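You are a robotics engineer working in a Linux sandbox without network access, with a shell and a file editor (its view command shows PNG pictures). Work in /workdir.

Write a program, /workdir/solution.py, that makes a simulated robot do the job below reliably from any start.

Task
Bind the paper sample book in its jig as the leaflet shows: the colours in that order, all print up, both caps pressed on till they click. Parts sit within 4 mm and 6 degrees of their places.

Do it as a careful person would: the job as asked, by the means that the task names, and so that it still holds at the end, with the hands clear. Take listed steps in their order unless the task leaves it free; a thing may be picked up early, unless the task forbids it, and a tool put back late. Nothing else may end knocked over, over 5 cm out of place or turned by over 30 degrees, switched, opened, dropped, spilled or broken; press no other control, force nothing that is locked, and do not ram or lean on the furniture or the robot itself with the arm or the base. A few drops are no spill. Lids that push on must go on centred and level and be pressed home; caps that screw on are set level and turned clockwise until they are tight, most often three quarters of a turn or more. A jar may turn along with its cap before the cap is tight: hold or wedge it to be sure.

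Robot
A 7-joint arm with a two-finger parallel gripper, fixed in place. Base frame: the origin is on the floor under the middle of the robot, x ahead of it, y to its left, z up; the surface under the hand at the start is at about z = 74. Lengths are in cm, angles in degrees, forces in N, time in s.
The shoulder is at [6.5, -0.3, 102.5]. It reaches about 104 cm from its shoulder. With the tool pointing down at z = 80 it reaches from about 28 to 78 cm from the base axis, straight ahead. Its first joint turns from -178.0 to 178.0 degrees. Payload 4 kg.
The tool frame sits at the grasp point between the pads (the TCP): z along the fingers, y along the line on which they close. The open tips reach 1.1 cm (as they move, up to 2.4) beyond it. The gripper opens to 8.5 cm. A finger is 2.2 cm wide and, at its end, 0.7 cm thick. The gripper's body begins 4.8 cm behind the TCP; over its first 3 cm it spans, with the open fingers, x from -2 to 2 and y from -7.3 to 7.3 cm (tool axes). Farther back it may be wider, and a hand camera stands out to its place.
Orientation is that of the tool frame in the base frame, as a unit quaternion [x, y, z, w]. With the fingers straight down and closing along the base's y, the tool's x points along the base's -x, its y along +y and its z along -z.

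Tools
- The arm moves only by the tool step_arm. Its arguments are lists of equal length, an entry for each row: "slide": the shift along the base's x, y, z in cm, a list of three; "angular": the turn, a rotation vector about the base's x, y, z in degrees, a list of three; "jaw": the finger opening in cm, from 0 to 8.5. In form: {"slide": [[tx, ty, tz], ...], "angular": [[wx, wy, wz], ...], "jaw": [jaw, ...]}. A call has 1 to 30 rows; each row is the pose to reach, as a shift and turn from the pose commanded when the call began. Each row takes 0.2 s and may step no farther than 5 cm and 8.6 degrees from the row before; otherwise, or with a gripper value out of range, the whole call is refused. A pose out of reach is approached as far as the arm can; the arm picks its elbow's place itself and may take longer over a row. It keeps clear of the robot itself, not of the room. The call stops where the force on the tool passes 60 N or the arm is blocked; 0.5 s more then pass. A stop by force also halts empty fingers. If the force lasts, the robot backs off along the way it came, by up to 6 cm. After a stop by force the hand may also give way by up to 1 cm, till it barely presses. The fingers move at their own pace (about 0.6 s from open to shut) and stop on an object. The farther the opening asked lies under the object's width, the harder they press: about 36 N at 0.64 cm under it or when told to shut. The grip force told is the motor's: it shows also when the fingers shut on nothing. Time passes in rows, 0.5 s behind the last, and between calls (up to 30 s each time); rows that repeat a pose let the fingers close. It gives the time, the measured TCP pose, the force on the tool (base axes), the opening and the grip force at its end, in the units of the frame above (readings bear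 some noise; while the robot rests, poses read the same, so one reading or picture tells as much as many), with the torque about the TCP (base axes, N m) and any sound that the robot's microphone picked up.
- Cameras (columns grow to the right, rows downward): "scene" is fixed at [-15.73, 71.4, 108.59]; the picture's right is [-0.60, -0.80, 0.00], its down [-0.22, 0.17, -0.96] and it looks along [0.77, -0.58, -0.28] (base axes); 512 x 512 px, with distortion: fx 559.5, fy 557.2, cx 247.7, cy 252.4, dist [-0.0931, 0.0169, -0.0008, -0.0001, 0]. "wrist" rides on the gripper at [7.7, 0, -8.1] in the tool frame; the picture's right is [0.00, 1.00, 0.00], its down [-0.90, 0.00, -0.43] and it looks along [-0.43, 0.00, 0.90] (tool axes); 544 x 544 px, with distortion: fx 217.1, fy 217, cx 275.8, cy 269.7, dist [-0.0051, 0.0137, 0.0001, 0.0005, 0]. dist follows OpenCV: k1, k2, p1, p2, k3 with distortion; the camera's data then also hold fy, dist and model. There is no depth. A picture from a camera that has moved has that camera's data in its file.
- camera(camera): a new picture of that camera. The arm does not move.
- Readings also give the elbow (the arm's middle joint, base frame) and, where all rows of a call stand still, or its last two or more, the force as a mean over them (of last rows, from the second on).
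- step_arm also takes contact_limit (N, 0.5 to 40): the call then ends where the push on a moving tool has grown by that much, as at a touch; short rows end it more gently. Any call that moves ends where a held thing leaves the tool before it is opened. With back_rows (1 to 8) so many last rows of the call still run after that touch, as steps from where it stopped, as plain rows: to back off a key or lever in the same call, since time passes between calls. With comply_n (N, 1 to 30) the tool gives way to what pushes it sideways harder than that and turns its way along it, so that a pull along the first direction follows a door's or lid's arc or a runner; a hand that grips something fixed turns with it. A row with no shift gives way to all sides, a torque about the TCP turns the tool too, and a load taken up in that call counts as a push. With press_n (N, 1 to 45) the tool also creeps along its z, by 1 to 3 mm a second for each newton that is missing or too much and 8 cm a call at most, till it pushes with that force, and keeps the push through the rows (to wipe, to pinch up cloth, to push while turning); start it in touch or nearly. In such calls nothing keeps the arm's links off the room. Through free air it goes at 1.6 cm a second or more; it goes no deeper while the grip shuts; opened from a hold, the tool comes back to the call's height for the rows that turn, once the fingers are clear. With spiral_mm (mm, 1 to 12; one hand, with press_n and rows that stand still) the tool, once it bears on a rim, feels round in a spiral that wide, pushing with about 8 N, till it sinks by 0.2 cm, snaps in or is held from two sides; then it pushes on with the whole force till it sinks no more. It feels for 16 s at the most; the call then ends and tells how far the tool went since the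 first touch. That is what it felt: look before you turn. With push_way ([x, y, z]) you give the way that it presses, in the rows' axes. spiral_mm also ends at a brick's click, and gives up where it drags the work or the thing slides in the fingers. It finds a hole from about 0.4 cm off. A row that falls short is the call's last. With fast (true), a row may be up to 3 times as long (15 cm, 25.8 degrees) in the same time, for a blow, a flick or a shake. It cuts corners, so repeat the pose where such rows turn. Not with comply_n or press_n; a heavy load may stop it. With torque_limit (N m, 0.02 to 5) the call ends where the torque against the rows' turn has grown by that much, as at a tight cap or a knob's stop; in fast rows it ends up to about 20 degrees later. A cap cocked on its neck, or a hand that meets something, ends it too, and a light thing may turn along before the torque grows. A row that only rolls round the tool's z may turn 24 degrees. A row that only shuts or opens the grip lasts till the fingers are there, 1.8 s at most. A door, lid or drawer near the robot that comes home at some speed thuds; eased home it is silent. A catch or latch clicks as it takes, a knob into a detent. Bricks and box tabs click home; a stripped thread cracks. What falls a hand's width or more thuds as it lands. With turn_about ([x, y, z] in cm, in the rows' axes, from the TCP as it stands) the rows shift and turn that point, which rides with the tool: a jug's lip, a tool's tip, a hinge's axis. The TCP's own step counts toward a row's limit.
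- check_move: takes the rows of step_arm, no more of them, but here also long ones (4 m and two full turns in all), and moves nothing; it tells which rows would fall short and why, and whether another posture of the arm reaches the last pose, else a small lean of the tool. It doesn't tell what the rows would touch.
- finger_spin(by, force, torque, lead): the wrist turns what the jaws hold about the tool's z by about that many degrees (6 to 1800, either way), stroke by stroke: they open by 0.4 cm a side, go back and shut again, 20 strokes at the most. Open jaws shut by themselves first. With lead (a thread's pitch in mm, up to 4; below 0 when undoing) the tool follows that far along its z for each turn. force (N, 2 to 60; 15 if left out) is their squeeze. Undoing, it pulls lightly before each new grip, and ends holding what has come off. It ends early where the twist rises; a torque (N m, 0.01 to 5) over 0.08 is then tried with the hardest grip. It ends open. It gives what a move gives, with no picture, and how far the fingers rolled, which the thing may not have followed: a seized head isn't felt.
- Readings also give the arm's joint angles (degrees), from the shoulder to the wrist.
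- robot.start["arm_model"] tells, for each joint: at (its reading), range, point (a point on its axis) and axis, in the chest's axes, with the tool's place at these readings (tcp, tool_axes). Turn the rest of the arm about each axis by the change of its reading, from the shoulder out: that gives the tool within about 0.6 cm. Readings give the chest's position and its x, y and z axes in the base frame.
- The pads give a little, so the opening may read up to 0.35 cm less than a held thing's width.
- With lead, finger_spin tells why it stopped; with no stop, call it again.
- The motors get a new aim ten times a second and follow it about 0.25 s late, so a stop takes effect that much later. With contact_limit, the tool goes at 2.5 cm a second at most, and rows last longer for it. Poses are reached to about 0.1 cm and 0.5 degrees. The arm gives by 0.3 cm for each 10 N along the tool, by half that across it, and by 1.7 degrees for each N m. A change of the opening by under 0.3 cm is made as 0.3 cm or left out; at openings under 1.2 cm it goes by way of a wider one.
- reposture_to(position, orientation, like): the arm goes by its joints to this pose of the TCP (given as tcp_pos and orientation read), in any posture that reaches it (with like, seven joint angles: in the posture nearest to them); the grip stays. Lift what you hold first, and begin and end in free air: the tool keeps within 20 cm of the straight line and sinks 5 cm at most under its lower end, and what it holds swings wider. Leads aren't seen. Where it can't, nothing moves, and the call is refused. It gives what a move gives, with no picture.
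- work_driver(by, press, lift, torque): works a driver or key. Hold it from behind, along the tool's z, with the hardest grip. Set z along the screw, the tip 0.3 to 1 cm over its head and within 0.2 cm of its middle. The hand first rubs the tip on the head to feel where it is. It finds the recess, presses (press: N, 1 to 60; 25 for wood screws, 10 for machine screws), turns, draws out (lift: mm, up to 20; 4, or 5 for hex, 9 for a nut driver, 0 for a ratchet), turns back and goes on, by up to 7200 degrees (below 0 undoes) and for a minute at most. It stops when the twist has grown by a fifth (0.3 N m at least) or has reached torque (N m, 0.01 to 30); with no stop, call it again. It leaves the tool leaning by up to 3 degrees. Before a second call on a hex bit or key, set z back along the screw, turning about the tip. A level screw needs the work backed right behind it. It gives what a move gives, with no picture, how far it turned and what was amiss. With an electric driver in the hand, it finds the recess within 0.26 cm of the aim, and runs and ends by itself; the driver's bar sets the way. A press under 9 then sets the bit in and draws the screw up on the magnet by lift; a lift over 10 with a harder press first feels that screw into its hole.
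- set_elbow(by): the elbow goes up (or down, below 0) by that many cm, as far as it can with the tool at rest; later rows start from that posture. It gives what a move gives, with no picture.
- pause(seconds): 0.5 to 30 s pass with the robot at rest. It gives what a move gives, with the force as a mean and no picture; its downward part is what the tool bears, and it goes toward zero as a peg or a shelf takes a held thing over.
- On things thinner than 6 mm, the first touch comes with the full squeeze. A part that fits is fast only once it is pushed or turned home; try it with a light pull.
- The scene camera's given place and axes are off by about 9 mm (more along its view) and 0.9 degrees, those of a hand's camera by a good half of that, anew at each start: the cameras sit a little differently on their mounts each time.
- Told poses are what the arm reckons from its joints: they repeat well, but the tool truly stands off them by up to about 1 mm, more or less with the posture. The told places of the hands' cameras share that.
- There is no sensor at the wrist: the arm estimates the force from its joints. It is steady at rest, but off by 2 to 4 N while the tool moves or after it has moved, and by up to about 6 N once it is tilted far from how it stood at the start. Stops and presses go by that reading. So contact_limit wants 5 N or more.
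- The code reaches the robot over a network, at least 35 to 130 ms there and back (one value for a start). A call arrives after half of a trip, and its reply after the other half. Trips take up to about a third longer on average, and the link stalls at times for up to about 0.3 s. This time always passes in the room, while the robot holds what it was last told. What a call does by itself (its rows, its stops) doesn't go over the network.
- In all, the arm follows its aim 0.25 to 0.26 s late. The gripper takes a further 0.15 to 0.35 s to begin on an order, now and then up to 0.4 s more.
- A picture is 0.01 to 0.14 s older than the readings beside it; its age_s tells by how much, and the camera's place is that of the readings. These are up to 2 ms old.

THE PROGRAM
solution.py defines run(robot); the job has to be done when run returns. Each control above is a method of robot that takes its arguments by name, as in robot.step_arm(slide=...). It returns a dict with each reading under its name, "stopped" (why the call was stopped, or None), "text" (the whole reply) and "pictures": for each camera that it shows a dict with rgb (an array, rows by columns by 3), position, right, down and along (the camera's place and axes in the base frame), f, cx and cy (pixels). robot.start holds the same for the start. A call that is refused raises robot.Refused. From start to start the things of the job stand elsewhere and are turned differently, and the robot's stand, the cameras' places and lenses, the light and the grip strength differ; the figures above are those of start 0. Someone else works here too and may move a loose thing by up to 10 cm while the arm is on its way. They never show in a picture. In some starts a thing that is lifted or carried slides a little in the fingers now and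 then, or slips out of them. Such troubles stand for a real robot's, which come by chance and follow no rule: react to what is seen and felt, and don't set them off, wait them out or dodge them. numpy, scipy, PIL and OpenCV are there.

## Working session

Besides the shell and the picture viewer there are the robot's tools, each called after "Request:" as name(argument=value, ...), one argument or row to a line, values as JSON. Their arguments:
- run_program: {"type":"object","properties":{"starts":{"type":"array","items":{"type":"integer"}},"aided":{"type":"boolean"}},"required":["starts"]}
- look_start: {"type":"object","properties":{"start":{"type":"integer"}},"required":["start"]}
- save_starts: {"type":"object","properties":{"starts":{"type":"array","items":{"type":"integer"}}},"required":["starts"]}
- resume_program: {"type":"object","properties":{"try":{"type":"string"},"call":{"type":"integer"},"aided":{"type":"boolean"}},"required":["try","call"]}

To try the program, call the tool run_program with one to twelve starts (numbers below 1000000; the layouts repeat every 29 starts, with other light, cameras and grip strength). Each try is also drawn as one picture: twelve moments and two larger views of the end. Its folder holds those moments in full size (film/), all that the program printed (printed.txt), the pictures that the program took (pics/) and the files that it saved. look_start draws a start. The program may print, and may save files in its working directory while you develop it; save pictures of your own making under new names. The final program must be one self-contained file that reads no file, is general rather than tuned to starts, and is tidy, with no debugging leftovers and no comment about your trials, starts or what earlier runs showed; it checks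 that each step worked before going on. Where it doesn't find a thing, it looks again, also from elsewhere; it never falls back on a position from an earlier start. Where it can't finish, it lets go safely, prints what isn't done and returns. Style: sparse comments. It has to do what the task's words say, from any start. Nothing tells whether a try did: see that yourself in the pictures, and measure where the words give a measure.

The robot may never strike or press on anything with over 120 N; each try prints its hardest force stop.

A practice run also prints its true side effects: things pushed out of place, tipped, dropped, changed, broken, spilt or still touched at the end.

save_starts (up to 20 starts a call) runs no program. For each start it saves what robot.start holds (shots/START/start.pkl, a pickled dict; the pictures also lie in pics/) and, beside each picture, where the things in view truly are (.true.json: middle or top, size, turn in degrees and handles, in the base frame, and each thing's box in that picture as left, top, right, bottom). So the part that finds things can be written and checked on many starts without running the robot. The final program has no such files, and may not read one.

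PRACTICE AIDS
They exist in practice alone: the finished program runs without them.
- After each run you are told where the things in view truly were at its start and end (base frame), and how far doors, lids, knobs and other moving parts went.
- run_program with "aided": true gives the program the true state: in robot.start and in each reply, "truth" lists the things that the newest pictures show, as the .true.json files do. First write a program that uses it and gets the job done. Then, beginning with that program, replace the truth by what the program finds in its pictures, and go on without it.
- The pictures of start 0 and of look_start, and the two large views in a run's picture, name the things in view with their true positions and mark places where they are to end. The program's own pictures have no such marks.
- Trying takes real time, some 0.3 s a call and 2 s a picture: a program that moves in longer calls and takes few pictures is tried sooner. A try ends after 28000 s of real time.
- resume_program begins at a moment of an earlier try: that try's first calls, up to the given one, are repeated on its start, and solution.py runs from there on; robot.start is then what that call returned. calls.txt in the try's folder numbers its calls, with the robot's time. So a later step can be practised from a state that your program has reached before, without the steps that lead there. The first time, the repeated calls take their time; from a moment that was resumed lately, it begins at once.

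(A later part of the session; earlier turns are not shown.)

```bash
cd /workdir && ls && cat src/a_head.py && cat src/b_view.py
```

```text
ba.py
base.py
cam.py
col.py
kin.py
mont.py
off.py
pics
runs
shots
solution.py
src
start0
t1.py
t2.py
t3.py
t4.py
tab.py
v
"""Binds the paper sample book: posts into the jig, ten leaves over them, two caps on top.

Lengths are in cm, angles in degrees. A pose is a pair (position, rotation matrix).
"""
from dataclasses import dataclass

import cv2
import numpy as np
from scipy.ndimage import gaussian_filter1d
from scipy.optimize import least_squares
from scipy.spatial.transform import Rotation

# The leaflet's order, from the bottom up, with each leaf's colour beside the tray's wood.
LEAVES = {
    'grey': (0.85, 0.88, 0.97), 'purple': (0.86, 0.66, 1.31), 'blue': (0.55, 0.91, 1.56),
    'green': (0.55, 1.04, 0.72), 'yellow': (1.33, 1.38, 0.67), 'orange': (1.29, 0.92, 0.51),
    'red': (1.21, 0.46, 0.49), 'pink': (1.34, 0.98, 1.32), 'white': (1.42, 1.56, 1.84),
    'black': (0.39, 0.42, 0.49)}
WOOD = np.array([1.12, 1.0, 0.83])

BENCH_Z = 74.0
TRAY_RISE, RAIL_RISE = 1.2, 0.7
HOLE_X, HOLE_Y = 5.55, 1.7
POST_LENGTH, POST_RADIUS, HEAD_RADIUS, HEAD_HEIGHT = 7.6, 0.3, 0.8, 0.6
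CAP_RADIUS, CAP_HEIGHT = 0.8, 1.2
CAMERA_AT = np.array([7.7, 0.0, -8.1])
UP = np.array([0.0, 0.0, 1.0])


@dataclass(frozen=True)
class Plate:
    """A flat box with two holes at its +x end; its origin is the middle of its top."""
    length: float
    width: float
    height: float
    hole: float


PAD = Plate(13.5, 5.6, 0.7, 0.36)
BOARD = Plate(13.5, 5.6, 0.3, 0.36)
JIG = Plate(18.0, 9.0, 2.2, 0.86)
HOLES = np.array([[HOLE_X, HOLE_Y, 0.0], [HOLE_X, -HOLE_Y, 0.0]])


class Trouble(Exception):
    """A step did not work."""


def plate_of(name):
    return BOARD if name in ('grey', 'black') else PAD


def unit(v):
    return v / np.linalg.norm(v, axis=-1, keepdims=True)


def turn(degrees):
    return cv2.Rodrigues(np.radians(np.array(degrees, float)))[0]


def turn_of(R):
    return Rotation.from_matrix(R).as_rotvec(degrees=True)


def heading(yaw):
    return np.array([np.cos(np.radians(yaw)), np.sin(np.radians(yaw)), 0.0])


def yaw_of(v):
    return np.degrees(np.arctan2(v[1], v[0]))


def wrap(angle):
    return (angle + 180) % 360 - 180


def at_height(p, z):
    return np.array([p[0], p[1], z])


def gap(a, b):
    return np.hypot(a[0] - b[0], a[1] - b[1])


def tool_axes(yaw, tilt=0.0):
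    """Fingers down with the camera on the side of yaw; a positive tilt raises the camera."""
    return turn([0, 0, yaw]) @ turn([0, -tilt, 0]) @ np.diag([1.0, -1.0, -1.0])


def tip_reach(opening):
    return np.interp(opening, [0, 1.7, 2.5, 4.0, 5.65, 7.05, 8.5], [2.45, 2.46, 2.42, 2.29, 2.02, 1.67, 1.13])


class View:
    """A hand camera picture. lens holds the corrections: shift, turn, focal length, centre."""

    def __init__(self, picture, lens, tool, opening):
        self.rgb = picture['rgb'].astype(np.float32)
        self.brass = 600 * (self.rgb[..., :2].min(-1) - self.rgb[..., 2]) / (self.rgb.sum(-1) + 30)
        self.picture, self.tool, self.opening = picture, tool, opening
        axes = np.array([picture['right'], picture['down'], picture['along']], float).T
        self.told = np.array(picture['position'], float), Rotation.from_matrix(axes).as_matrix()
        self.dist = np.array(picture.get('dist', np.zeros(5)), float)
        self.correct(lens)

    def correct(self, lens):
        pic = self.picture
        self.p = self.told[0] + self.told[1] @ lens[:3]
        self.R = self.told[1] @ turn(lens[3:6])
        self.f = np.array([pic['f'], pic.get('fy', pic['f'])]) + lens[6]
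        self.c = np.array([pic['cx'], pic['cy']]) - 0.5 + lens[7:9]
        self.hand_uv = self.project(self.tool[0] + self.tool[1] @ [1.1, 0, tip_reach(self.opening)])

    def project(self, points):
        local = (np.asarray(points, float) - self.p) @ self.R
        depth = np.maximum(local[..., 2], 1e-3)
        x, y = np.clip(local[..., 0] / depth, -3, 3), np.clip(local[..., 1] / depth, -3, 3)
        k1, k2, p1, p2, k3 = self.dist
        r2 = x * x + y * y
        radial = 1 + r2 * (k1 + r2 * (k2 + r2 * k3))
        return self.c + self.f * np.stack([x * radial + 2 * p1 * x * y + p2 * (r2 + 2 * x * x),
                                           y * radial + 2 * p2 * x * y + p1 * (r2 + 2 * y * y)], -1)

    def clear(self, uv):
        """Whether pixels lie in the picture and are not hidden by the gripper."""
        inside = np.all((uv > 4) & (uv < np.array(self.rgb.shape[1::-1]) - 5), -1)
        across, below = np.abs(uv[..., 0] - self.hand_uv[0]), uv[..., 1] - self.hand_uv[1]
        inner = 9.3 * self.opening - 8
        outer = inner + 42 + 0.8 * np.maximum(below, 0)
        return inside & ((below < -8) | ((across < inner) & (below < 105)) | ((across > outer) & (below < 45)))

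    def sample(self, uv, image=None):
        flat = uv.reshape(-1, uv.shape[-2], 2).astype(np.float32)
        image = self.rgb if image is None else image
        values = cv2.remap(image, flat, None, cv2.INTER_LINEAR, borderMode=cv2.BORDER_REPLICATE)
        return values.reshape(uv.shape[:-1] + image.shape[2:])

    def colour(self, points):
        """The median colour at those of the points that can be seen."""
        uv = self.project(points)
        seen = self.clear(uv)
        return np.median(self.sample(uv[seen]), 0) if seen.any() else np.full(3, np.nan)

    def chart(self, centre, radius, scale, image=None):
        """The level plane through centre as seen from above: places, colours, visibility."""
        steps = np.arange(-int(radius * scale), int(radius * scale) + 1) / scale
        places = centre + np.stack(np.meshgrid(steps, steps) + (np.zeros((len(steps),) * 2),), -1)
        uv = self.project(places)
        return places, self.sample(uv, image), self.clear(uv)

    def edges(self, uv, normal, span, image):
        """The offset of the best edge along each normal, and how strong it is."""
        steps = np.arange(-span - 1.5, span + 1.6, 0.25)
        profile = self.sample(uv[:, None] + steps[:, None] * normal[:, None], image)
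        slope = 4 * gaussian_filter1d(profile, 2.4, axis=1, order=1, mode='nearest')
        strength = np.linalg.norm(slope, axis=-1) if slope.ndim == 3 else np.maximum(-slope, 0)
        left, mid, right = strength[:, :-2], strength[:, 1:-1], strength[:, 2:]
        steps = steps[1:-1]
        peaks = (mid >= left) & (mid > right) & (np.abs(steps) <= span)
        best = np.argmax(peaks * mid * np.exp(-0.7 * (steps / span) ** 2), 1)
        rows = np.arange(len(uv))
        a, b, c = left[rows, best], mid[rows, best], right[rows, best]
        offset = steps[best] + 0.125 * (c - a) / np.maximum(2 * b - a - c, 1e-6)
        return offset, b * peaks[rows, best]


def fit(views, outline, start, sigma, spans, images=None, hidden=None):
    """Fits a model to edges. outline(x, view) gives points, tangents, outward ways and weights.

    Returns the parameters and the share of the whole outline that lies on an edge.
    """
    start, sigma = np.array(start, float), np.array(sigma, float)
    x, share = start.copy(), 0.0
    nudges = np.diag(np.minimum(sigma, 1.0) * 0.01)
    for span in spans:
        rows, offsets, weights, total = [], [], [], 0.0
        for index, view in enumerate(views):
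            points, tangent, outward, weight = outline(x, view)
            total += weight.sum()
            uv = view.project(points)
            along = view.project(points + 0.01 * tangent) - uv
            normal = unit(along[:, ::-1] * [1, -1] + 1e-9)
            normal *= np.sign(np.sum(normal * (view.project(points + 0.01 * outward) - uv), 1))[:, None]
            offset, strength = view.edges(uv, normal, span, images[index] if images else None)
            weight = weight * view.clear(uv) * np.clip(strength / 4 - 0.5, 0, 1)
            if hidden:
                weight = weight * ~hidden(view, points)
            moved = [view.project(outline(x + d, view)[0]) - uv for d in nudges]
            rows.append(np.sum(np.array(moved) * normal, -1).T / nudges.diagonal())
            offsets.append(np.where(weight > 0, offset, 0))
            weights.append(weight)
        J, offset, weight = np.vstack(rows), np.concatenate(offsets), np.concatenate(weights)
        step = np.zeros(len(x))
        for scale in np.geomspace(span, max(span / 6, 0.3), 5):
            w = weight / (1 + ((offset - J @ step) / scale) ** 2) ** 2 / scale ** 2
            step = np.linalg.solve(J.T * w @ J + np.diag(sigma ** -2), J.T * w @ offset + (start - x) / sigma ** 2)
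        x += step
        share = np.sum((weight > 0) * np.minimum(2 * weight, 1) * (np.abs(offset - J @ step) < 0.8)) / max(total, 1)
    return x, share


def circle(centre, R, radius, count=24):
    angles = np.arange(count) * 2 * np.pi / count
    out = np.outer(np.cos(angles), R[:, 0]) + np.outer(np.sin(angles), R[:, 1])
    return centre + radius * out, np.cross(R[:, 2], out), out, np.ones(count)


def join(parts):
    return [np.concatenate(column) for column in zip(*parts)]


def plate_outline(plate, pose, view, holes=True):
    p, R = pose
    half = plate.length / 2, plate.width / 2
    parts = []
    for axis, sign in ((0, 1), (0, -1), (1, 1), (1, -1)):
        out, along = sign * R[:, axis], R[:, 1 - axis]
        steps = np.linspace(0.3 - half[1 - axis], half[1 - axis] - 0.3, 20 + 10 * axis)
        points = p + half[axis] * out + np.outer(steps, along)
        # A side face that shows as a sliver blurs the top's edge.
        sight = view.p - points
        sliver = view.f[0] * plate.height * (sight @ out) / np.sum(sight ** 2, 1)
        weight = np.where(sliver < 0.5, 1.0, np.where(sliver < 4, 0.05, 0.5))
        parts.append((points, np.tile(along, (len(steps), 1)), np.tile(out, (len(steps), 1)), weight))
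    if holes:
        parts += [circle(p + R @ hole, R, plate.hole) for hole in HOLES]
    return join(parts)


def fit_plate(views, plate, pose, sigma, spans, holes=True, hidden=None):
    """Refines a plate's pose; sigma bounds the shift and the turn along its own axes."""
    def moved(x):
        return pose[0] + pose[1] @ x[:3], pose[1] @ turn(x[3:])

    x, share = fit(views, lambda x, view: plate_outline(plate, moved(x), view, holes),
                   np.zeros(6), sigma, spans, hidden=hidden)
    return moved(x), share


def find_rectangles(view, plate, centre, radius):
    """Level poses at which all four sides of the plate's top lie on edges, the best first."""
    scale = 4
    places, colours, seen = view.chart(centre, radius, scale)
    smooth = cv2.GaussianBlur(np.log(colours + 25), (0, 0), 0.7)
    gx, gy = cv2.Sobel(smooth, -1, 1, 0) / 8, cv2.Sobel(smooth, -1, 0, 1) / 8
    diff, mixed = np.sum(gx * gx - gy * gy, -1) * seen, np.sum(2 * gx * gy, -1) * seen
    size = len(places)
    a, b = round(plate.length * scale / 2), round(plate.width * scale / 2)
    best, best_yaw = np.zeros((size, size), np.float32), np.zeros((size, size))
    for yaw in range(0, 180, 3):
        M = cv2.getRotationMatrix2D(((size - 1) / 2,) * 2, yaw, 1)
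        ends = cv2.warpAffine(diff * np.float32(np.cos(np.radians(2 * yaw)))
                              + mixed * np.float32(np.sin(np.radians(2 * yaw))), M, (size, size))
        sides = cv2.blur(cv2.dilate(np.clip(-ends, 0, 0.01) ** 0.5, np.ones((3, 1))), (2 * a - 1, 1))
        ends = cv2.blur(cv2.dilate(np.clip(ends, 0, 0.01) ** 0.5, np.ones((1, 3))), (1, 2 * b - 1))
        score = 10 * (np.roll(sides, b, 0) * np.roll(sides, -b, 0) * np.roll(ends, a, 1) * np.roll(ends, -a, 1)).clip(0) ** 0.25
        score = cv2.warpAffine(cv2.blur(score, (3, 3)), M, (size, size), flags=cv2.WARP_INVERSE_MAP | cv2.INTER_LINEAR)
        best_yaw[score > best] = yaw
        best = np.maximum(best, score)
    peaks = np.argwhere((best == cv2.dilate(best, np.ones((9, 9)))) & (best > 0.5))
    peaks = sorted(map(tuple, peaks), key=lambda ij: -best[ij])[:100]
    return [(places[ij], turn([0, 0, best_yaw[ij]])) for ij in peaks]


def on_plate(pose, xs, ys):
    return pose[0] + np.array([[x, y, 0.0] for x in xs for y in ys]) @ pose[1].T


def hole_contrast(view, plate, pose):
    """How much darker than their surroundings the plate's holes are, the fainter of the two."""
    centres = pose[0] + HOLES @ pose[1].T
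    if not view.clear(view.project(centres)).all():
        return 0.0
    shifts = on_plate((np.zeros(3), pose[1]), np.linspace(-0.4, 0.4, 5), np.linspace(-0.3, 0.3, 5))
    centres = (centres[:, None] + shifts).reshape(-1, 1, 3)
    ring = circle(np.zeros(3), pose[1], 1.0, 10)[0]
    inner = view.sample(view.project(centres + 0.45 * plate.hole * ring)).sum(-1).mean(1)
    outer = np.percentile(view.sample(view.project(centres + (plate.hole + 0.4) * ring)).sum(-1), 20, axis=1)
    return (1 - inner / (outer + 1)).reshape(2, -1).min(0).max()


def name_leaf(view, pose):
    """The leaf that the colour within the rectangle fits best, and the misfit."""
    patches = np.log(1 + np.array([view.colour(on_plate(pose, np.linspace(x - 1.5, x + 1.5, 7), (y - 1, y, y + 1)))
                                   for x in (-4.6, 0, 4.6) for y in (-1.2, 1.2)]))
    if np.isnan(patches).any():
        return None, np.inf
    colour = np.median(patches, 0)
    around = view.sample(view.project(on_plate(pose, np.linspace(-12, 12, 25), np.linspace(-8, 8, 17))))
    tint = np.log(around / WOOD + 1e-3)
    woody = np.ptp(tint, axis=1) < 0.16
    level = np.percentile(tint[woody, 2], 60) if woody.sum() > 20 else np.log(185)
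    gains = np.linspace(-0.7, 0.5, 25)
    misfits = {}
    for name, ratio in LEAVES.items():
        expected = np.minimum(np.log(WOOD * ratio) + level + gains[:, None], np.log(255))
        misfits[name] = np.hypot(np.linalg.norm(colour - expected, axis=1), 0.5 * gains).min()
    name = min(misfits, key=misfits.get)
    return name, misfits[name] + np.median(np.abs(patches - colour).max(1))


def print_offset(view, pose):
    """How far along the leaf the light print on it lies."""
    xs, ys = np.linspace(-6, 6, 49), np.linspace(-2, 2, 17)
    red = view.sample(view.project(on_plate(pose, xs, ys)))[:, 0].reshape(len(xs), len(ys))
    ink = np.maximum(red - 1.3 * np.median(red), 0).sum(1)
    return ink @ xs / (ink.sum() + 1e-6)


def reversed_pose(pose):
    return pose[0], pose[1] @ turn([0, 0, 180])


def in_sight(view, plate, pose):
    rim = on_plate(pose, np.linspace(-0.55, 0.55, 5) * plate.length, (-plate.width / 2, plate.width / 2))
    return view.clear(view.project(rim)).all()


LEVEL = (0.5, 0.5, 1e-3, 1e-2, 1e-2, 4)


def find_leaves(view, centre, radius):
    """Maps the names of the leaves that lie flat around centre (at their undersides) to poses."""
    found = {}
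    for pose in find_rectangles(view, PAD, centre + 0.6 * UP, radius):
        name, misfit = name_leaf(view, pose)
        if name in found or misfit > 0.33 or not in_sight(view, PAD, pose):
            continue
        plate = plate_of(name)
        pose = at_height(pose[0], centre[2] + plate.height), pose[1]
        pose, share = fit_plate([view], plate, pose, LEVEL, (4, 2), holes=False)
        if name == 'black':
            evidence = [-print_offset(view, way) / 5 for way in (pose, reversed_pose(pose))]
        else:
            evidence = [hole_contrast(view, plate, way) for way in (pose, reversed_pose(pose))]
        if share > 0.45 and max(evidence) > 0.12:
            pose = pose if evidence[0] > evidence[1] else reversed_pose(pose)
            found[name] = fit_plate([view], plate, pose, LEVEL, (2, 1.5))[0]
    return found


def find_jig(view, centre, radius):
    """The empty jig's pose, if it shows around centre (at its top)."""
    for pose in find_rectangles(view, JIG, centre, radius):
        top = view.sample(view.project(on_plate(pose, np.linspace(-7.5, 3.5, 8), np.linspace(-3, 3, 5))))
        steely = (np.ptp(top, axis=1) < 0.25 * top.max(1)) & (top[:, 2] > 0.88 * top[:, 0]) & (top.max(1) > 70)
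        if steely.mean() < 0.85 or not in_sight(view, JIG, pose):
            continue
        pose, share = fit_plate([view], JIG, pose, LEVEL, (4, 2), holes=False)
        pose = max((pose, reversed_pose(pose)), key=lambda way: hole_contrast(view, JIG, way))
        if share > 0.45 and hole_contrast(view, JIG, pose) > 0.25:
            return fit_plate([view], JIG, pose, LEVEL, (2, 1.5))[0]
    return None
```

```bash
cd /workdir && cat src/c_brass.py && cat kin.py base.py off.py ba.py cam.py && cat solution.py | tail -60
```

```text
def frame_along(axis):
    side = unit(np.cross(axis, [1.0, 0, 0] if abs(axis[0]) < 0.7 else [0, 1.0, 0]))
    return np.column_stack([side, np.cross(axis, side), axis])


def flanks(base, axis, radius, spots, view):
    """The two outlines of a cylinder's side, at the given distances along its axis."""
    sight = view.p - base
    sight -= axis * (sight @ axis)
    reach = np.linalg.norm(sight) + 1e-9
    lean = min(radius / reach, 1.0)
    parts = []
    for sign in (-1, 1):
        out = (lean * sight + sign * np.sqrt(1 - lean ** 2) * np.cross(axis, sight)) / reach
        parts.append((base + np.outer(spots, axis) + radius * out, np.tile(axis, (len(spots), 1)),
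                      np.tile(out, (len(spots), 1)), np.full(len(spots), float(lean < 0.5))))
    return join(parts)


def rim(centre, R, facing, radius, view, count=24):
    """The part of a cylinder's rim that stands against the background; facing is +1 or -1 along z."""
    points, tangent, out, _ = circle(centre, R, radius, count)
    sight, end = unit(view.p - points), facing * R[:, 2]
    side, face = np.sum(sight * out, 1), sight @ end
    outward = out * np.abs(face)[:, None] + end * np.abs(side)[:, None]
    return points, tangent, outward, 1.0 * (side * face < 0.02)


def cap_outline(pose, view):
    """A cap's pose has its origin at the middle and z towards the closed end."""
    p, R = pose
    half = CAP_HEIGHT / 2
    return join([rim(p + half * R[:, 2], R, 1, CAP_RADIUS, view, 32), rim(p - half * R[:, 2], R, -1, CAP_RADIUS, view, 32),
                 flanks(p, R[:, 2], CAP_RADIUS, np.linspace(-0.4, 0.4, 5), view)])


def post_outline(pose, view, sunk=False):
    """A post's pose has its origin under the head and z along the shaft."""
    p, R = pose
    axis = R[:, 2]
    shoulder = p + HEAD_HEIGHT * axis
    head = circle(shoulder, R, HEAD_RADIUS) if sunk else rim(shoulder, R, 1, HEAD_RADIUS, view)
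    toward = unit(np.cross(axis, np.cross(view.p - p, axis)))
    behind_shaft = (head[2] @ toward < 0) & (np.abs((head[0] - p) @ np.cross(axis, toward)) < POST_RADIUS + 0.15)
    parts = [head[:3] + (head[3] * ~behind_shaft,)]
    if not sunk:
        parts.append(rim(p, R, -1, HEAD_RADIUS, view))
    spots = np.linspace(HEAD_HEIGHT + 0.3, POST_LENGTH - 0.5, 24)
    shaft = flanks(p, axis, POST_RADIUS, spots, view)
    ray = shaft[0] - view.p
    beyond = view.p + ray * ((shoulder - view.p) @ axis / (ray @ axis + 1e-9))[:, None]
    shaft[3] *= np.linalg.norm(beyond - shoulder, axis=1) > HEAD_RADIUS + 0.1
    return join(parts + [shaft])


def fit_brass(views, outline, pose, sigma, spans, hidden=None):
    """Refines a turned part's pose; sigma bounds its shift and its turn along the base axes."""
    def moved(x):
        return pose[0] + x[:3], turn(x[3:]) @ pose[1]

    x, share = fit(views, lambda x, view: outline(moved(x), view), np.zeros(6), sigma, spans,
                   [view.brass for view in views], hidden)
    return moved(x), share


def brass_spots(views, centre, radius, heights):
    """Places where all views that see them show a small brass thing, with scores, the best first."""
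    scale, spots = 5, []
    disc = cv2.getStructuringElement(cv2.MORPH_ELLIPSE, (17, 17))
    for z in heights:
        total, least, count = 0, np.inf, 0
        for view in views:
            places, brass, seen = view.chart(at_height(centre, z), radius, scale, view.brass)
            brass = cv2.GaussianBlur(brass, (0, 0), 0.8)
            blob = cv2.GaussianBlur(cv2.morphologyEx(brass, cv2.MORPH_TOPHAT, disc), (0, 0), 2.2)
            seen &= np.linalg.norm((places - view.p)[..., :2], axis=-1) < 1.2 * (view.p[2] - z)
            seen = cv2.erode(seen.astype(np.uint8), np.ones((5, 5))) > 0
            total, count = total + blob * seen, count + seen
            least = np.minimum(least, np.where(seen, blob, np.inf))
        score = np.where(count > 0, 0.7 * least + 0.3 * total / np.maximum(count, 1), 0).astype(np.float32)
        for ij in map(tuple, np.argwhere((score == cv2.dilate(score, disc)) & (score > 18))):
            spots.append((score[ij], places[ij]))
    kept = []
    for score, place in sorted(spots, key=lambda spot: -spot[0]):
        if all(gap(place, other) > 1.5 for _, other in kept):
            kept.append((score, place))
    return kept


def has_shaft(views, place):
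    """Whether a thin brass rod rises from the place."""
    line = place + np.outer(np.linspace(2.5, 6.5, 9), UP)
    ridges = []
    for view in views:
        if gap(view.p, place) < 4 or not view.clear(view.project(line)).all():
            continue
        side = unit(np.cross(UP, view.p - place))
        band = view.sample(view.project(line[:, None] + np.outer(np.linspace(-1.2, 1.2, 25), side)), view.brass)
        ridges.append(np.median(band[:, 7:18].max(1) - np.maximum(band[:, :3].mean(1), band[:, -3:].mean(1))))
    return bool(ridges) and np.median(ridges) > 15

class Kinematics:
    def __init__(self, start):
        m = start['arm_model']
        self.at = np.array(m['at'], float)
        self.lo, self.hi = np.array(m['range'], float).T
        self.point = np.array(m['point'], float) + start['chest position']
        self.axis = np.array(m['axis'], float)
        self.axis /= np.linalg.norm(self.axis, axis=1)[:, None]
        self.tcp = np.array(m['tcp'], float) + start['chest position']
        self.axes = Rot.from_matrix(np.array(m['tool_axes'], float).T).as_matrix()

    def forward(self, q):
        R, t, pts, axs = np.eye(3), np.zeros(3), [], []
        for a, p, d in zip(self.axis, self.point, np.radians(q - self.at)):
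            pts.append(R @ p + t); axs.append(R @ a)
            Q = cv2.Rodrigues(a * d)[0]
            t = t + R @ (p - Q @ p); R = R @ Q
        return R @ self.tcp + t, R @ self.axes, np.array(pts), np.array(axs)

    def _solve(self, p, R, q):
        free = [0, 1, 3, 4, 5, 6]
        for _ in range(40):
            tcp, A, pts, axs = self.forward(q)
            err = np.r_[p - tcp, 30 * cv2.Rodrigues(R @ A.T)[0].ravel()]
            if np.abs(err).max() < 0.01:
                return (q + 180) % 360 - 180
            J = np.c_[np.cross(axs, tcp - pts), 30 * axs].T[:, free]
            step = np.degrees(np.linalg.solve(J.T @ J + 0.5 * np.eye(6), J.T @ err))
            q[free] += step * min(1, 25 / np.abs(step).max())
        return None

    def posture(self, p, R):
        """An elbow-up posture for the pose, clear of the joints' ends, or None."""
        wrist = p - 31 * R[:, 2] - self.point[0]
        azimuth = np.degrees(np.arctan2(wrist[1], wrist[0]))
        roll = np.degrees(np.arctan2(-R[0, 1], R[1, 1])) - azimuth + 180
        for swing in (0, 20, -20, 40, -40, 60, -60, 80, -80):
            q = self._solve(p, R, np.array([azimuth + swing / 2, 35, swing, 75, 0, 70, roll], float))
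            if q is None and swing == 0:
                return None
            if q is not None and q[3] > 18 and np.all((q > self.lo + 12) & (q < self.hi - 12)):
                return q
        return None
import numpy as np, cv2, pickle, time
from scipy.spatial.transform import Rotation as Rot
class Kinematics:
    def __init__(self, start):
        m = start['arm_model']
        self.at = np.array(m['at'], float)
        self.lo, self.hi = np.array(m['range'], float).T
        self.point = np.array(m['point'], float) + start['chest position']
        self.axis = np.array(m['axis'], float)
        self.axis /= np.linalg.norm(self.axis, axis=1)[:, None]
        self.tcp = np.array(m['tcp'], float) + start['chest position']
        self.axes = Rot.from_matrix(np.array(m['tool_axes'], float).T).as_matrix()

    def forward(self, q):
        R, t, pts, axs = np.eye(3), np.zeros(3), [], []
        for a, p, d in zip(self.axis, self.point, np.radians(q - self.at)):
            pts.append(R @ p + t); axs.append(R @ a)
            Q = cv2.Rodrigues(a * d)[0]
            t = t + R @ (p - Q @ p); R = R @ Q
        return R @ self.tcp + t, R @ self.axes, np.array(pts), np.array(axs)

    def _solve(self, p, R, q):
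        free = [0, 1, 3, 4, 5, 6]
        for _ in range(40):
            tcp, A, pts, axs = self.forward(q)
            err = np.r_[p - tcp, 30 * cv2.Rodrigues(R @ A.T)[0].ravel()]
            if np.abs(err).max() < 0.01:
                return (q + 180) % 360 - 180
            J = np.c_[np.cross(axs, tcp - pts), 30 * axs].T[:, free]
            step = np.degrees(np.linalg.solve(J.T @ J + 0.5 * np.eye(6), J.T @ err))
            q[free] += step * min(1, 25 / np.abs(step).max())
        return None

    def posture(self, p, R):
        """An elbow-up posture for the pose, clear of the joints' ends, or None."""
        wrist = p - 31 * R[:, 2] - self.point[0]
        azimuth = np.degrees(np.arctan2(wrist[1], wrist[0]))
        roll = np.degrees(np.arctan2(-R[0, 1], R[1, 1])) - azimuth + 180
        for swing in (0, 20, -20, 40, -40, 60, -60, 80, -80):
            q = self._solve(p, R, np.array([azimuth + swing / 2, 35, swing, 75, 0, 70, roll], float))
            if q is None and swing == 0:
                return None
            if q is not None and q[3] > 18 and np.all((q > self.lo + 12) & (q < self.hi - 12)):
                return q
        return None

def tool(yaw, tilt=0.0):
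    """Fingers down, camera side (tool x) towards yaw+180; tilt>0 raises the camera."""
    return (Rot.from_euler('z', yaw, degrees=True) * Rot.from_euler('y', 180 + tilt, degrees=True)).as_matrix()

class Arm:
    def __init__(s, robot):
        s.r = robot; s.last = robot.start; s.K = Kinematics(robot.start)
        s.sync(); s.jaw = 8.5
        s.n = 0
    def sync(s):
        s.p = np.array(s.last['tcp_pos'], float); s.R = Rot.from_quat(s.last['orientation']).as_matrix()
    def go(s, p=None, R=None, jaw=None, step=4.0, hold=1, **kw):
        p = s.p if p is None else np.array(p, float); R = s.R if R is None else R
        jaw = s.jaw if jaw is None else jaw
        d = p - s.p; w = Rot.from_matrix(R @ s.R.T).as_rotvec(degrees=True)
        n = max(1, int(np.ceil(max(np.linalg.norm(d) / step, np.linalg.norm(w) / 8.0))))
        if n + hold > 30:
            s.go(s.p + d / 2, Rot.from_rotvec(w / 2, degrees=True).as_matrix() @ s.R, jaw, step, 0, **kw)
            if s.last['stopped']: return s.last
            return s.go(p, R, jaw, step, hold, **kw)
        fr = [(i + 1) / n for i in range(n)] + [1.0] * hold
        s.last = s.r.step_arm(slide=[(d * f).tolist() for f in fr], angular=[(w * f).tolist() for f in fr], jaw=[jaw] * len(fr), **kw)
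        s.p, s.R, s.jaw = p, R, jaw
        s.log('go')
        if s.last['stopped'] or 'out of reach' in s.last['text']:
            s.sync()
        return s.last
    def log(s, w):
        L = s.last
        e = np.array(L['tcp_pos']) - s.p
        a = (Rot.from_quat(L['orientation']) * Rot.from_matrix(s.R).inv()).as_rotvec(degrees=True)
        extra = [l for l in L['text'].split('\n') if not l.startswith(('t:', 'tcp', 'orient', 'contact_f', 'moment', 'gripper_w', 'grip_f', 'joint', 'elbow', 'chest'))]
        print(w, L['t'], L['tcp_pos'], 'err', e.round(2), a.round(2), 'F', L['contact_force'], 'M', L['moment'], 'w', L['gripper_width'], L['grip_force'], 'q', L['joint angles'], L['stopped'], extra)
    def jump(s, p, R):
        p = np.array(p, float)
        q = s.K.posture(p, R)
        print('like', None if q is None else q.round(1))
        s.last = s.r.reposture_to(position=p.tolist(), orientation=Rot.from_matrix(R).as_quat().tolist(), like=q.tolist())
        s.p, s.R = p, R
        s.log('jump')
    def snap(s, cam='wrist', name=None):
        r = s.r.camera(camera=cam)
        s.n += 1
        r['last'] = {k: v for k, v in s.last.items() if k != 'pictures'}
        pickle.dump(r, open(f'snap_{s.n:03d}.pkl', 'wb'))
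        print('snap', s.n)
        return r
import pickle, glob, json, time, os
for f in sorted(glob.glob('/workdir/src/[a-y]_*.py')): exec(compile(open(f).read(), f, 'exec'))
np.set_printoptions(precision=2, suppress=True, linewidth=200)
def truth(s):
    T = []
    for c in ('scene', 'wrist'):
        for t in json.load(open(f'/workdir/shots/{s%29}/pics/000_{c}.true.json'))['things']:
            if not any(u['name'] == t['name'] and u['centre'] == t['centre'] for u in T): T.append(t)
    return T
def snap(f, lens=None):
    r = pickle.load(open(f, 'rb')); L = r.get('last', r)
    return View(r['pictures']['wrist'], np.zeros(9) if lens is None else lens, (np.array(L['tcp_pos']), Rotation.from_quat(L['orientation']).as_matrix()), L['gripper_width'])
from cam import *
import json,sys,glob
run=sys.argv[1]; s=int(sys.argv[2])
T={}
for c in ('scene','wrist'):
    for t in json.load(open(f'shots/{s}/pics/000_{c}.true.json'))['things']: T[t['name']]=t
pts=[];rad=[]
for n,t in T.items():
    a=np.radians(t['yaw']);u=np.array([np.cos(a),np.sin(a),0]);v=np.array([-u[1],u[0],0])
    if 'pad' in n or 'punched' in n:
        for k in (-1,1): pts.append(np.r_[t['centre'][:2],t['foot_top_z'][1]]-5.5*u+k*1.75*v);rad.append(.37)
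    if 'jig' in n:
        for k in (-1,1): pts.append(np.r_[t['centre'][:2],t['foot_top_z'][1]]-5.5*u+k*1.75*v);rad.append(.87)
pts=np.array(pts)
V=[load(f) for f in sorted(glob.glob(run+'/snap_*.pkl')) if 'wrist' in pickle.load(open(f,'rb'))['pictures']]
obs=[]
for i,v in enumerate(V):
    for j,P in enumerate(pts):
        c=(P-v.p)@v.R
        if c[2]<3 or np.linalg.norm(c)>36 or np.hypot(c[0],c[1])/c[2]>1.3: continue
        uv=v.project(P)
        if not(25<uv[0]<520 and 15<uv[1]<300): continue
        q=find_dark(v,P,rad[j]); q,r,e=fit_circle(v,q,rad[j])
        if e<0.02 and abs(r-rad[j])<.1: obs.append((i,j,v.project(q),r,np.linalg.norm(c)))
print(len(obs)); 

used=sorted({o[1] for o in obs})
import copy
def res(x,intr):
    dR=Rot.from_rotvec(x[3:6]).as_matrix();P=pts+x[12:].reshape(-1,3);out=[]
    W=[]
    for v in V:
        w=copy.copy(v);w.p=v.p+v.R@x[:3];w.R=v.R@dR
        if intr:
            w.K=v.K+np.array([[x[6],0,x[7]],[0,x[6],x[8]],[0,0,0]]);w.d=v.d+np.r_[x[9:11]*.01,0,0,0]
        W.append(w)
    for i,j,uv,r,d in obs: out+=list(W[i].project(P[j])-uv)
    return np.r_[out,x[12:]*.3,x[6:12]*.01]
for intr in (0,1):
    r=least_squares(res,np.zeros(12+3*len(pts)),args=(intr,),loss='soft_l1',f_scale=.3)
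    e=r.fun[:2*len(obs)].reshape(-1,2)
    print('rms',e.std(0),np.median(abs(e)),'t',r.x[:3].round(3),'rot',np.degrees(r.x[3:6]).round(2),r.x[6:11].round(2))
    for i in range(len(V)):
        m=[k for k,o in enumerate(obs) if o[0]==i]
        if m: print(i+1,len(m),e[m].mean(0).round(2),e[m].std(0).round(2),end=' | ')
    P=pts+r.x[12:].reshape(-1,3);print()
    for j in []:
        if j%2==0 and j+1 in used: print(j,sum(o[1]==j for o in obs),((P[j]+P[j+1]-pts[j]-pts[j+1])/2).round(2),np.linalg.norm(P[j]-P[j+1]).round(3))
import numpy as np, cv2, pickle
from scipy.spatial.transform import Rotation as Rot
class View:
    def __init__(s, pic):
        s.rgb = pic['rgb']; s.p = np.array(pic['position'], float)
        s.R = Rot.from_matrix(np.array([pic['right'], pic['down'], pic['along']], float).T).as_matrix()
        s.K = np.array([[pic['f'], 0, pic['cx']], [0, pic.get('fy', pic['f']), pic['cy']], [0, 0, 1]]); s.d = np.array(pic['dist'], float)
    def project(s, P):
        P = np.asarray(P, float); c = (P - s.p) @ s.R
        x, y = c[..., 0] / c[..., 2], c[..., 1] / c[..., 2]; r2 = x * x + y * y; k1, k2, p1, p2, k3 = s.d
        g = 1 + r2 * (k1 + r2 * (k2 + r2 * k3))
        return np.stack([s.K[0, 0] * (x * g + 2 * p1 * x * y + p2 * (r2 + 2 * x * x)) + s.K[0, 2], s.K[1, 1] * (y * g + p1 * (r2 + 2 * y * y) + 2 * p2 * x * y) + s.K[1, 2]], -1)
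    def ray(s, uv):
        uv = np.asarray(uv, float); n = cv2.undistortPoints(uv.reshape(-1, 1, 2), s.K, s.d).reshape(uv.shape)
        return np.concatenate([n, np.ones(n.shape[:-1] + (1,))], -1) @ s.R.T
    def plane(s, uv, z):
        d = s.ray(uv); return s.p + d * ((z - s.p[2]) / d[..., 2:])
    def top(s, c, yaw, z, w, h, res):
        a = np.radians(yaw); ex = np.array([np.cos(a), np.sin(a), 0]); ey = np.array([np.sin(a), -np.cos(a), 0])
        X, Y = np.meshgrid((np.arange(int(w * res)) - w * res / 2) / res, (np.arange(int(h * res)) - h * res / 2) / res)
        uv = s.project(np.r_[c[:2], z] + X[..., None] * ex + Y[..., None] * ey).astype(np.float32)
        return cv2.remap(s.rgb, uv[..., 0], uv[..., 1], cv2.INTER_CUBIC)
def load(f): return View(pickle.load(open(f, 'rb'))['pictures']['wrist'])
from scipy.ndimage import map_coordinates, gaussian_filter1d
from scipy.optimize import least_squares
def sample(view, P):
    uv = view.project(P).astype(np.float32)
    sh = uv.shape[:-1]; uv = uv.reshape(-1, 2)
    return np.stack([map_coordinates(view.rgb[..., c].astype(np.float32), [uv[:, 1], uv[:, 0]], order=1, mode='nearest') for c in range(3)], -1).reshape(sh + (3,))
def fit_circle(view, c, r, span=0.25):
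    c = np.array(c, float); a = np.arange(32) * np.pi / 16; D = np.c_[np.cos(a), np.sin(a), 0 * a]
    for it in range(4):
        t = np.linspace(-span, span, 41)
        S = sample(view, c + D[:, None] * (r + t)[None, :, None]).sum(-1)
        G = gaussian_filter1d(S, 2.5, axis=1, order=1, mode='nearest')
        G = np.maximum(G - 0.6 * G.max(1, keepdims=True), 0) + 1e-9
        e = (G * t).sum(1) / G.sum(1)
        A = np.c_[D[:, :2], np.ones(32)]; w = np.ones(32)
        for _ in range(4):
            x = np.linalg.lstsq(A * w[:, None], e * w, rcond=None)[0]; res = e - A @ x; w = 1 / np.sqrt(1 + (res / 0.02) ** 2)
        c[:2] += x[:2]
    return c, r + x[2], np.median(np.abs(res))
def find_dark(view, c, r, search=0.9):
    res = 20; im = view.top(c, 0, c[2], 2 * (search + 2 * r), 2 * (search + 2 * r), res).astype(np.float32).sum(-1)
    d = cv2.GaussianBlur(im, (0, 0), r * res * 0.6) - cv2.GaussianBlur(im, (0, 0), r * res * 1.2)
    m = int(2 * r * res); d = d[m:-m, m:-m]; y, x = np.unravel_index(d.argmin(), d.shape)
    return np.array([c[0] + (x + m - im.shape[1] / 2) / res, c[1] - (y + m - im.shape[0] / 2) / res, c[2]])
class Arm:
    def __init__(s, robot):
        s.r = robot; s.last = robot.start; s.K = Kinematics(robot.start)
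        s.sync(); s.jaw = 8.5
        s.n = 0
    def sync(s):
        s.p = np.array(s.last['tcp_pos'], float); s.R = Rot.from_quat(s.last['orientation']).as_matrix()
    def go(s, p=None, R=None, jaw=None, step=4.0, hold=1, **kw):
        p = s.p if p is None else np.array(p, float); R = s.R if R is None else R
        jaw = s.jaw if jaw is None else jaw
        d = p - s.p; w = Rot.from_matrix(R @ s.R.T).as_rotvec(degrees=True)
        n = max(1, int(np.ceil(max(np.linalg.norm(d) / step, np.linalg.norm(w) / 8.0))))
        if n + hold > 30:
            s.go(s.p + d / 2, Rot.from_rotvec(w / 2, degrees=True).as_matrix() @ s.R, jaw, step, 0, **kw)
            if s.last['stopped']: return s.last
            return s.go(p, R, jaw, step, hold, **kw)
        fr = [(i + 1) / n for i in range(n)] + [1.0] * hold
        s.last = s.r.step_arm(slide=[(d * f).tolist() for f in fr], angular=[(w * f).tolist() for f in fr], jaw=[jaw] * len(fr), **kw)
        s.p, s.R, s.jaw = p, R, jaw
        s.log('go')
        if s.last['stopped'] or 'out of reach' in s.last['text']:
            s.sync()
        return s.last
    def log(s, w):
        L = s.last
        e = np.array(L['tcp_pos']) - s.p
        a = (Rot.from_quat(L['orientation']) * Rot.from_matrix(s.R).inv()).as_rotvec(degrees=True)
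        extra = [l for l in L['text'].split('\n') if not l.startswith(('t:', 'tcp', 'orient', 'contact_f', 'moment', 'gripper_w', 'grip_f', 'joint', 'elbow', 'chest'))]
        print(w, L['t'], L['tcp_pos'], 'err', e.round(2), a.round(2), 'F', L['contact_force'], 'M', L['moment'], 'w', L['gripper_width'], L['grip_force'], 'q', L['joint angles'], L['stopped'], extra)
    def jump(s, p, R):
        p = np.array(p, float)
        q = s.K.posture(p, R)
        print('like', None if q is None else q.round(1))
        s.last = s.r.reposture_to(position=p.tolist(), orientation=Rot.from_matrix(R).as_quat().tolist(), like=q.tolist())
        s.p, s.R = p, R
        s.log('jump')
    def snap(s, cam='wrist', name=None):
        r = s.r.camera(camera=cam)
        s.n += 1
        r['last'] = {k: v for k, v in s.last.items() if k != 'pictures'}
        pickle.dump(r, open(f'snap_{s.n:03d}.pkl', 'wb'))
        print('snap', s.n)
        return r

def run(robot):
    a = Arm(robot)
    a.log = lambda w: None
    T = {t['name']: np.array(t['centre']) for t in robot.start['truth']}
    CAM = np.array([7.7, 0, -8.1])
    for az in (58, 27, -4):
        c = np.array([6 + 54 * np.cos(np.radians(az)), 54 * np.sin(np.radians(az)), 114])
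        R = tool(az + 180, 22)
        a.jump(c - R @ CAM, R); a.snap()
    C = T['red sample pad'] + [-3.9, 3.9, 0.4]
    az = np.degrees(np.arctan2(C[1], C[0] - 6))
    for dy, tilt, h, ahead in ((0, 0, 18, 3), (0, 35, 20, 0), (0, -25, 16, 12), (70, 0, 18, 3), (140, 0, 18, 3), (140, 0, 32, 3), (90, 30, 20, 0), (-90, 30, 20, 0), (-70, 0, 18, 3), (-140, 0, 18, 3), (0, 0, 30, 12), (0, 0, 18, -6)):
        R = tool(az + 180 + dy, tilt); f = np.array([np.cos(np.radians(az + 180 + dy)), np.sin(np.radians(az + 180 + dy)), 0])
        c = C + [0, 0, h] - ahead * f
        if a.K.posture(c - R @ CAM, R) is None: continue
        a.jump(c - R @ CAM, R); a.snap()
```

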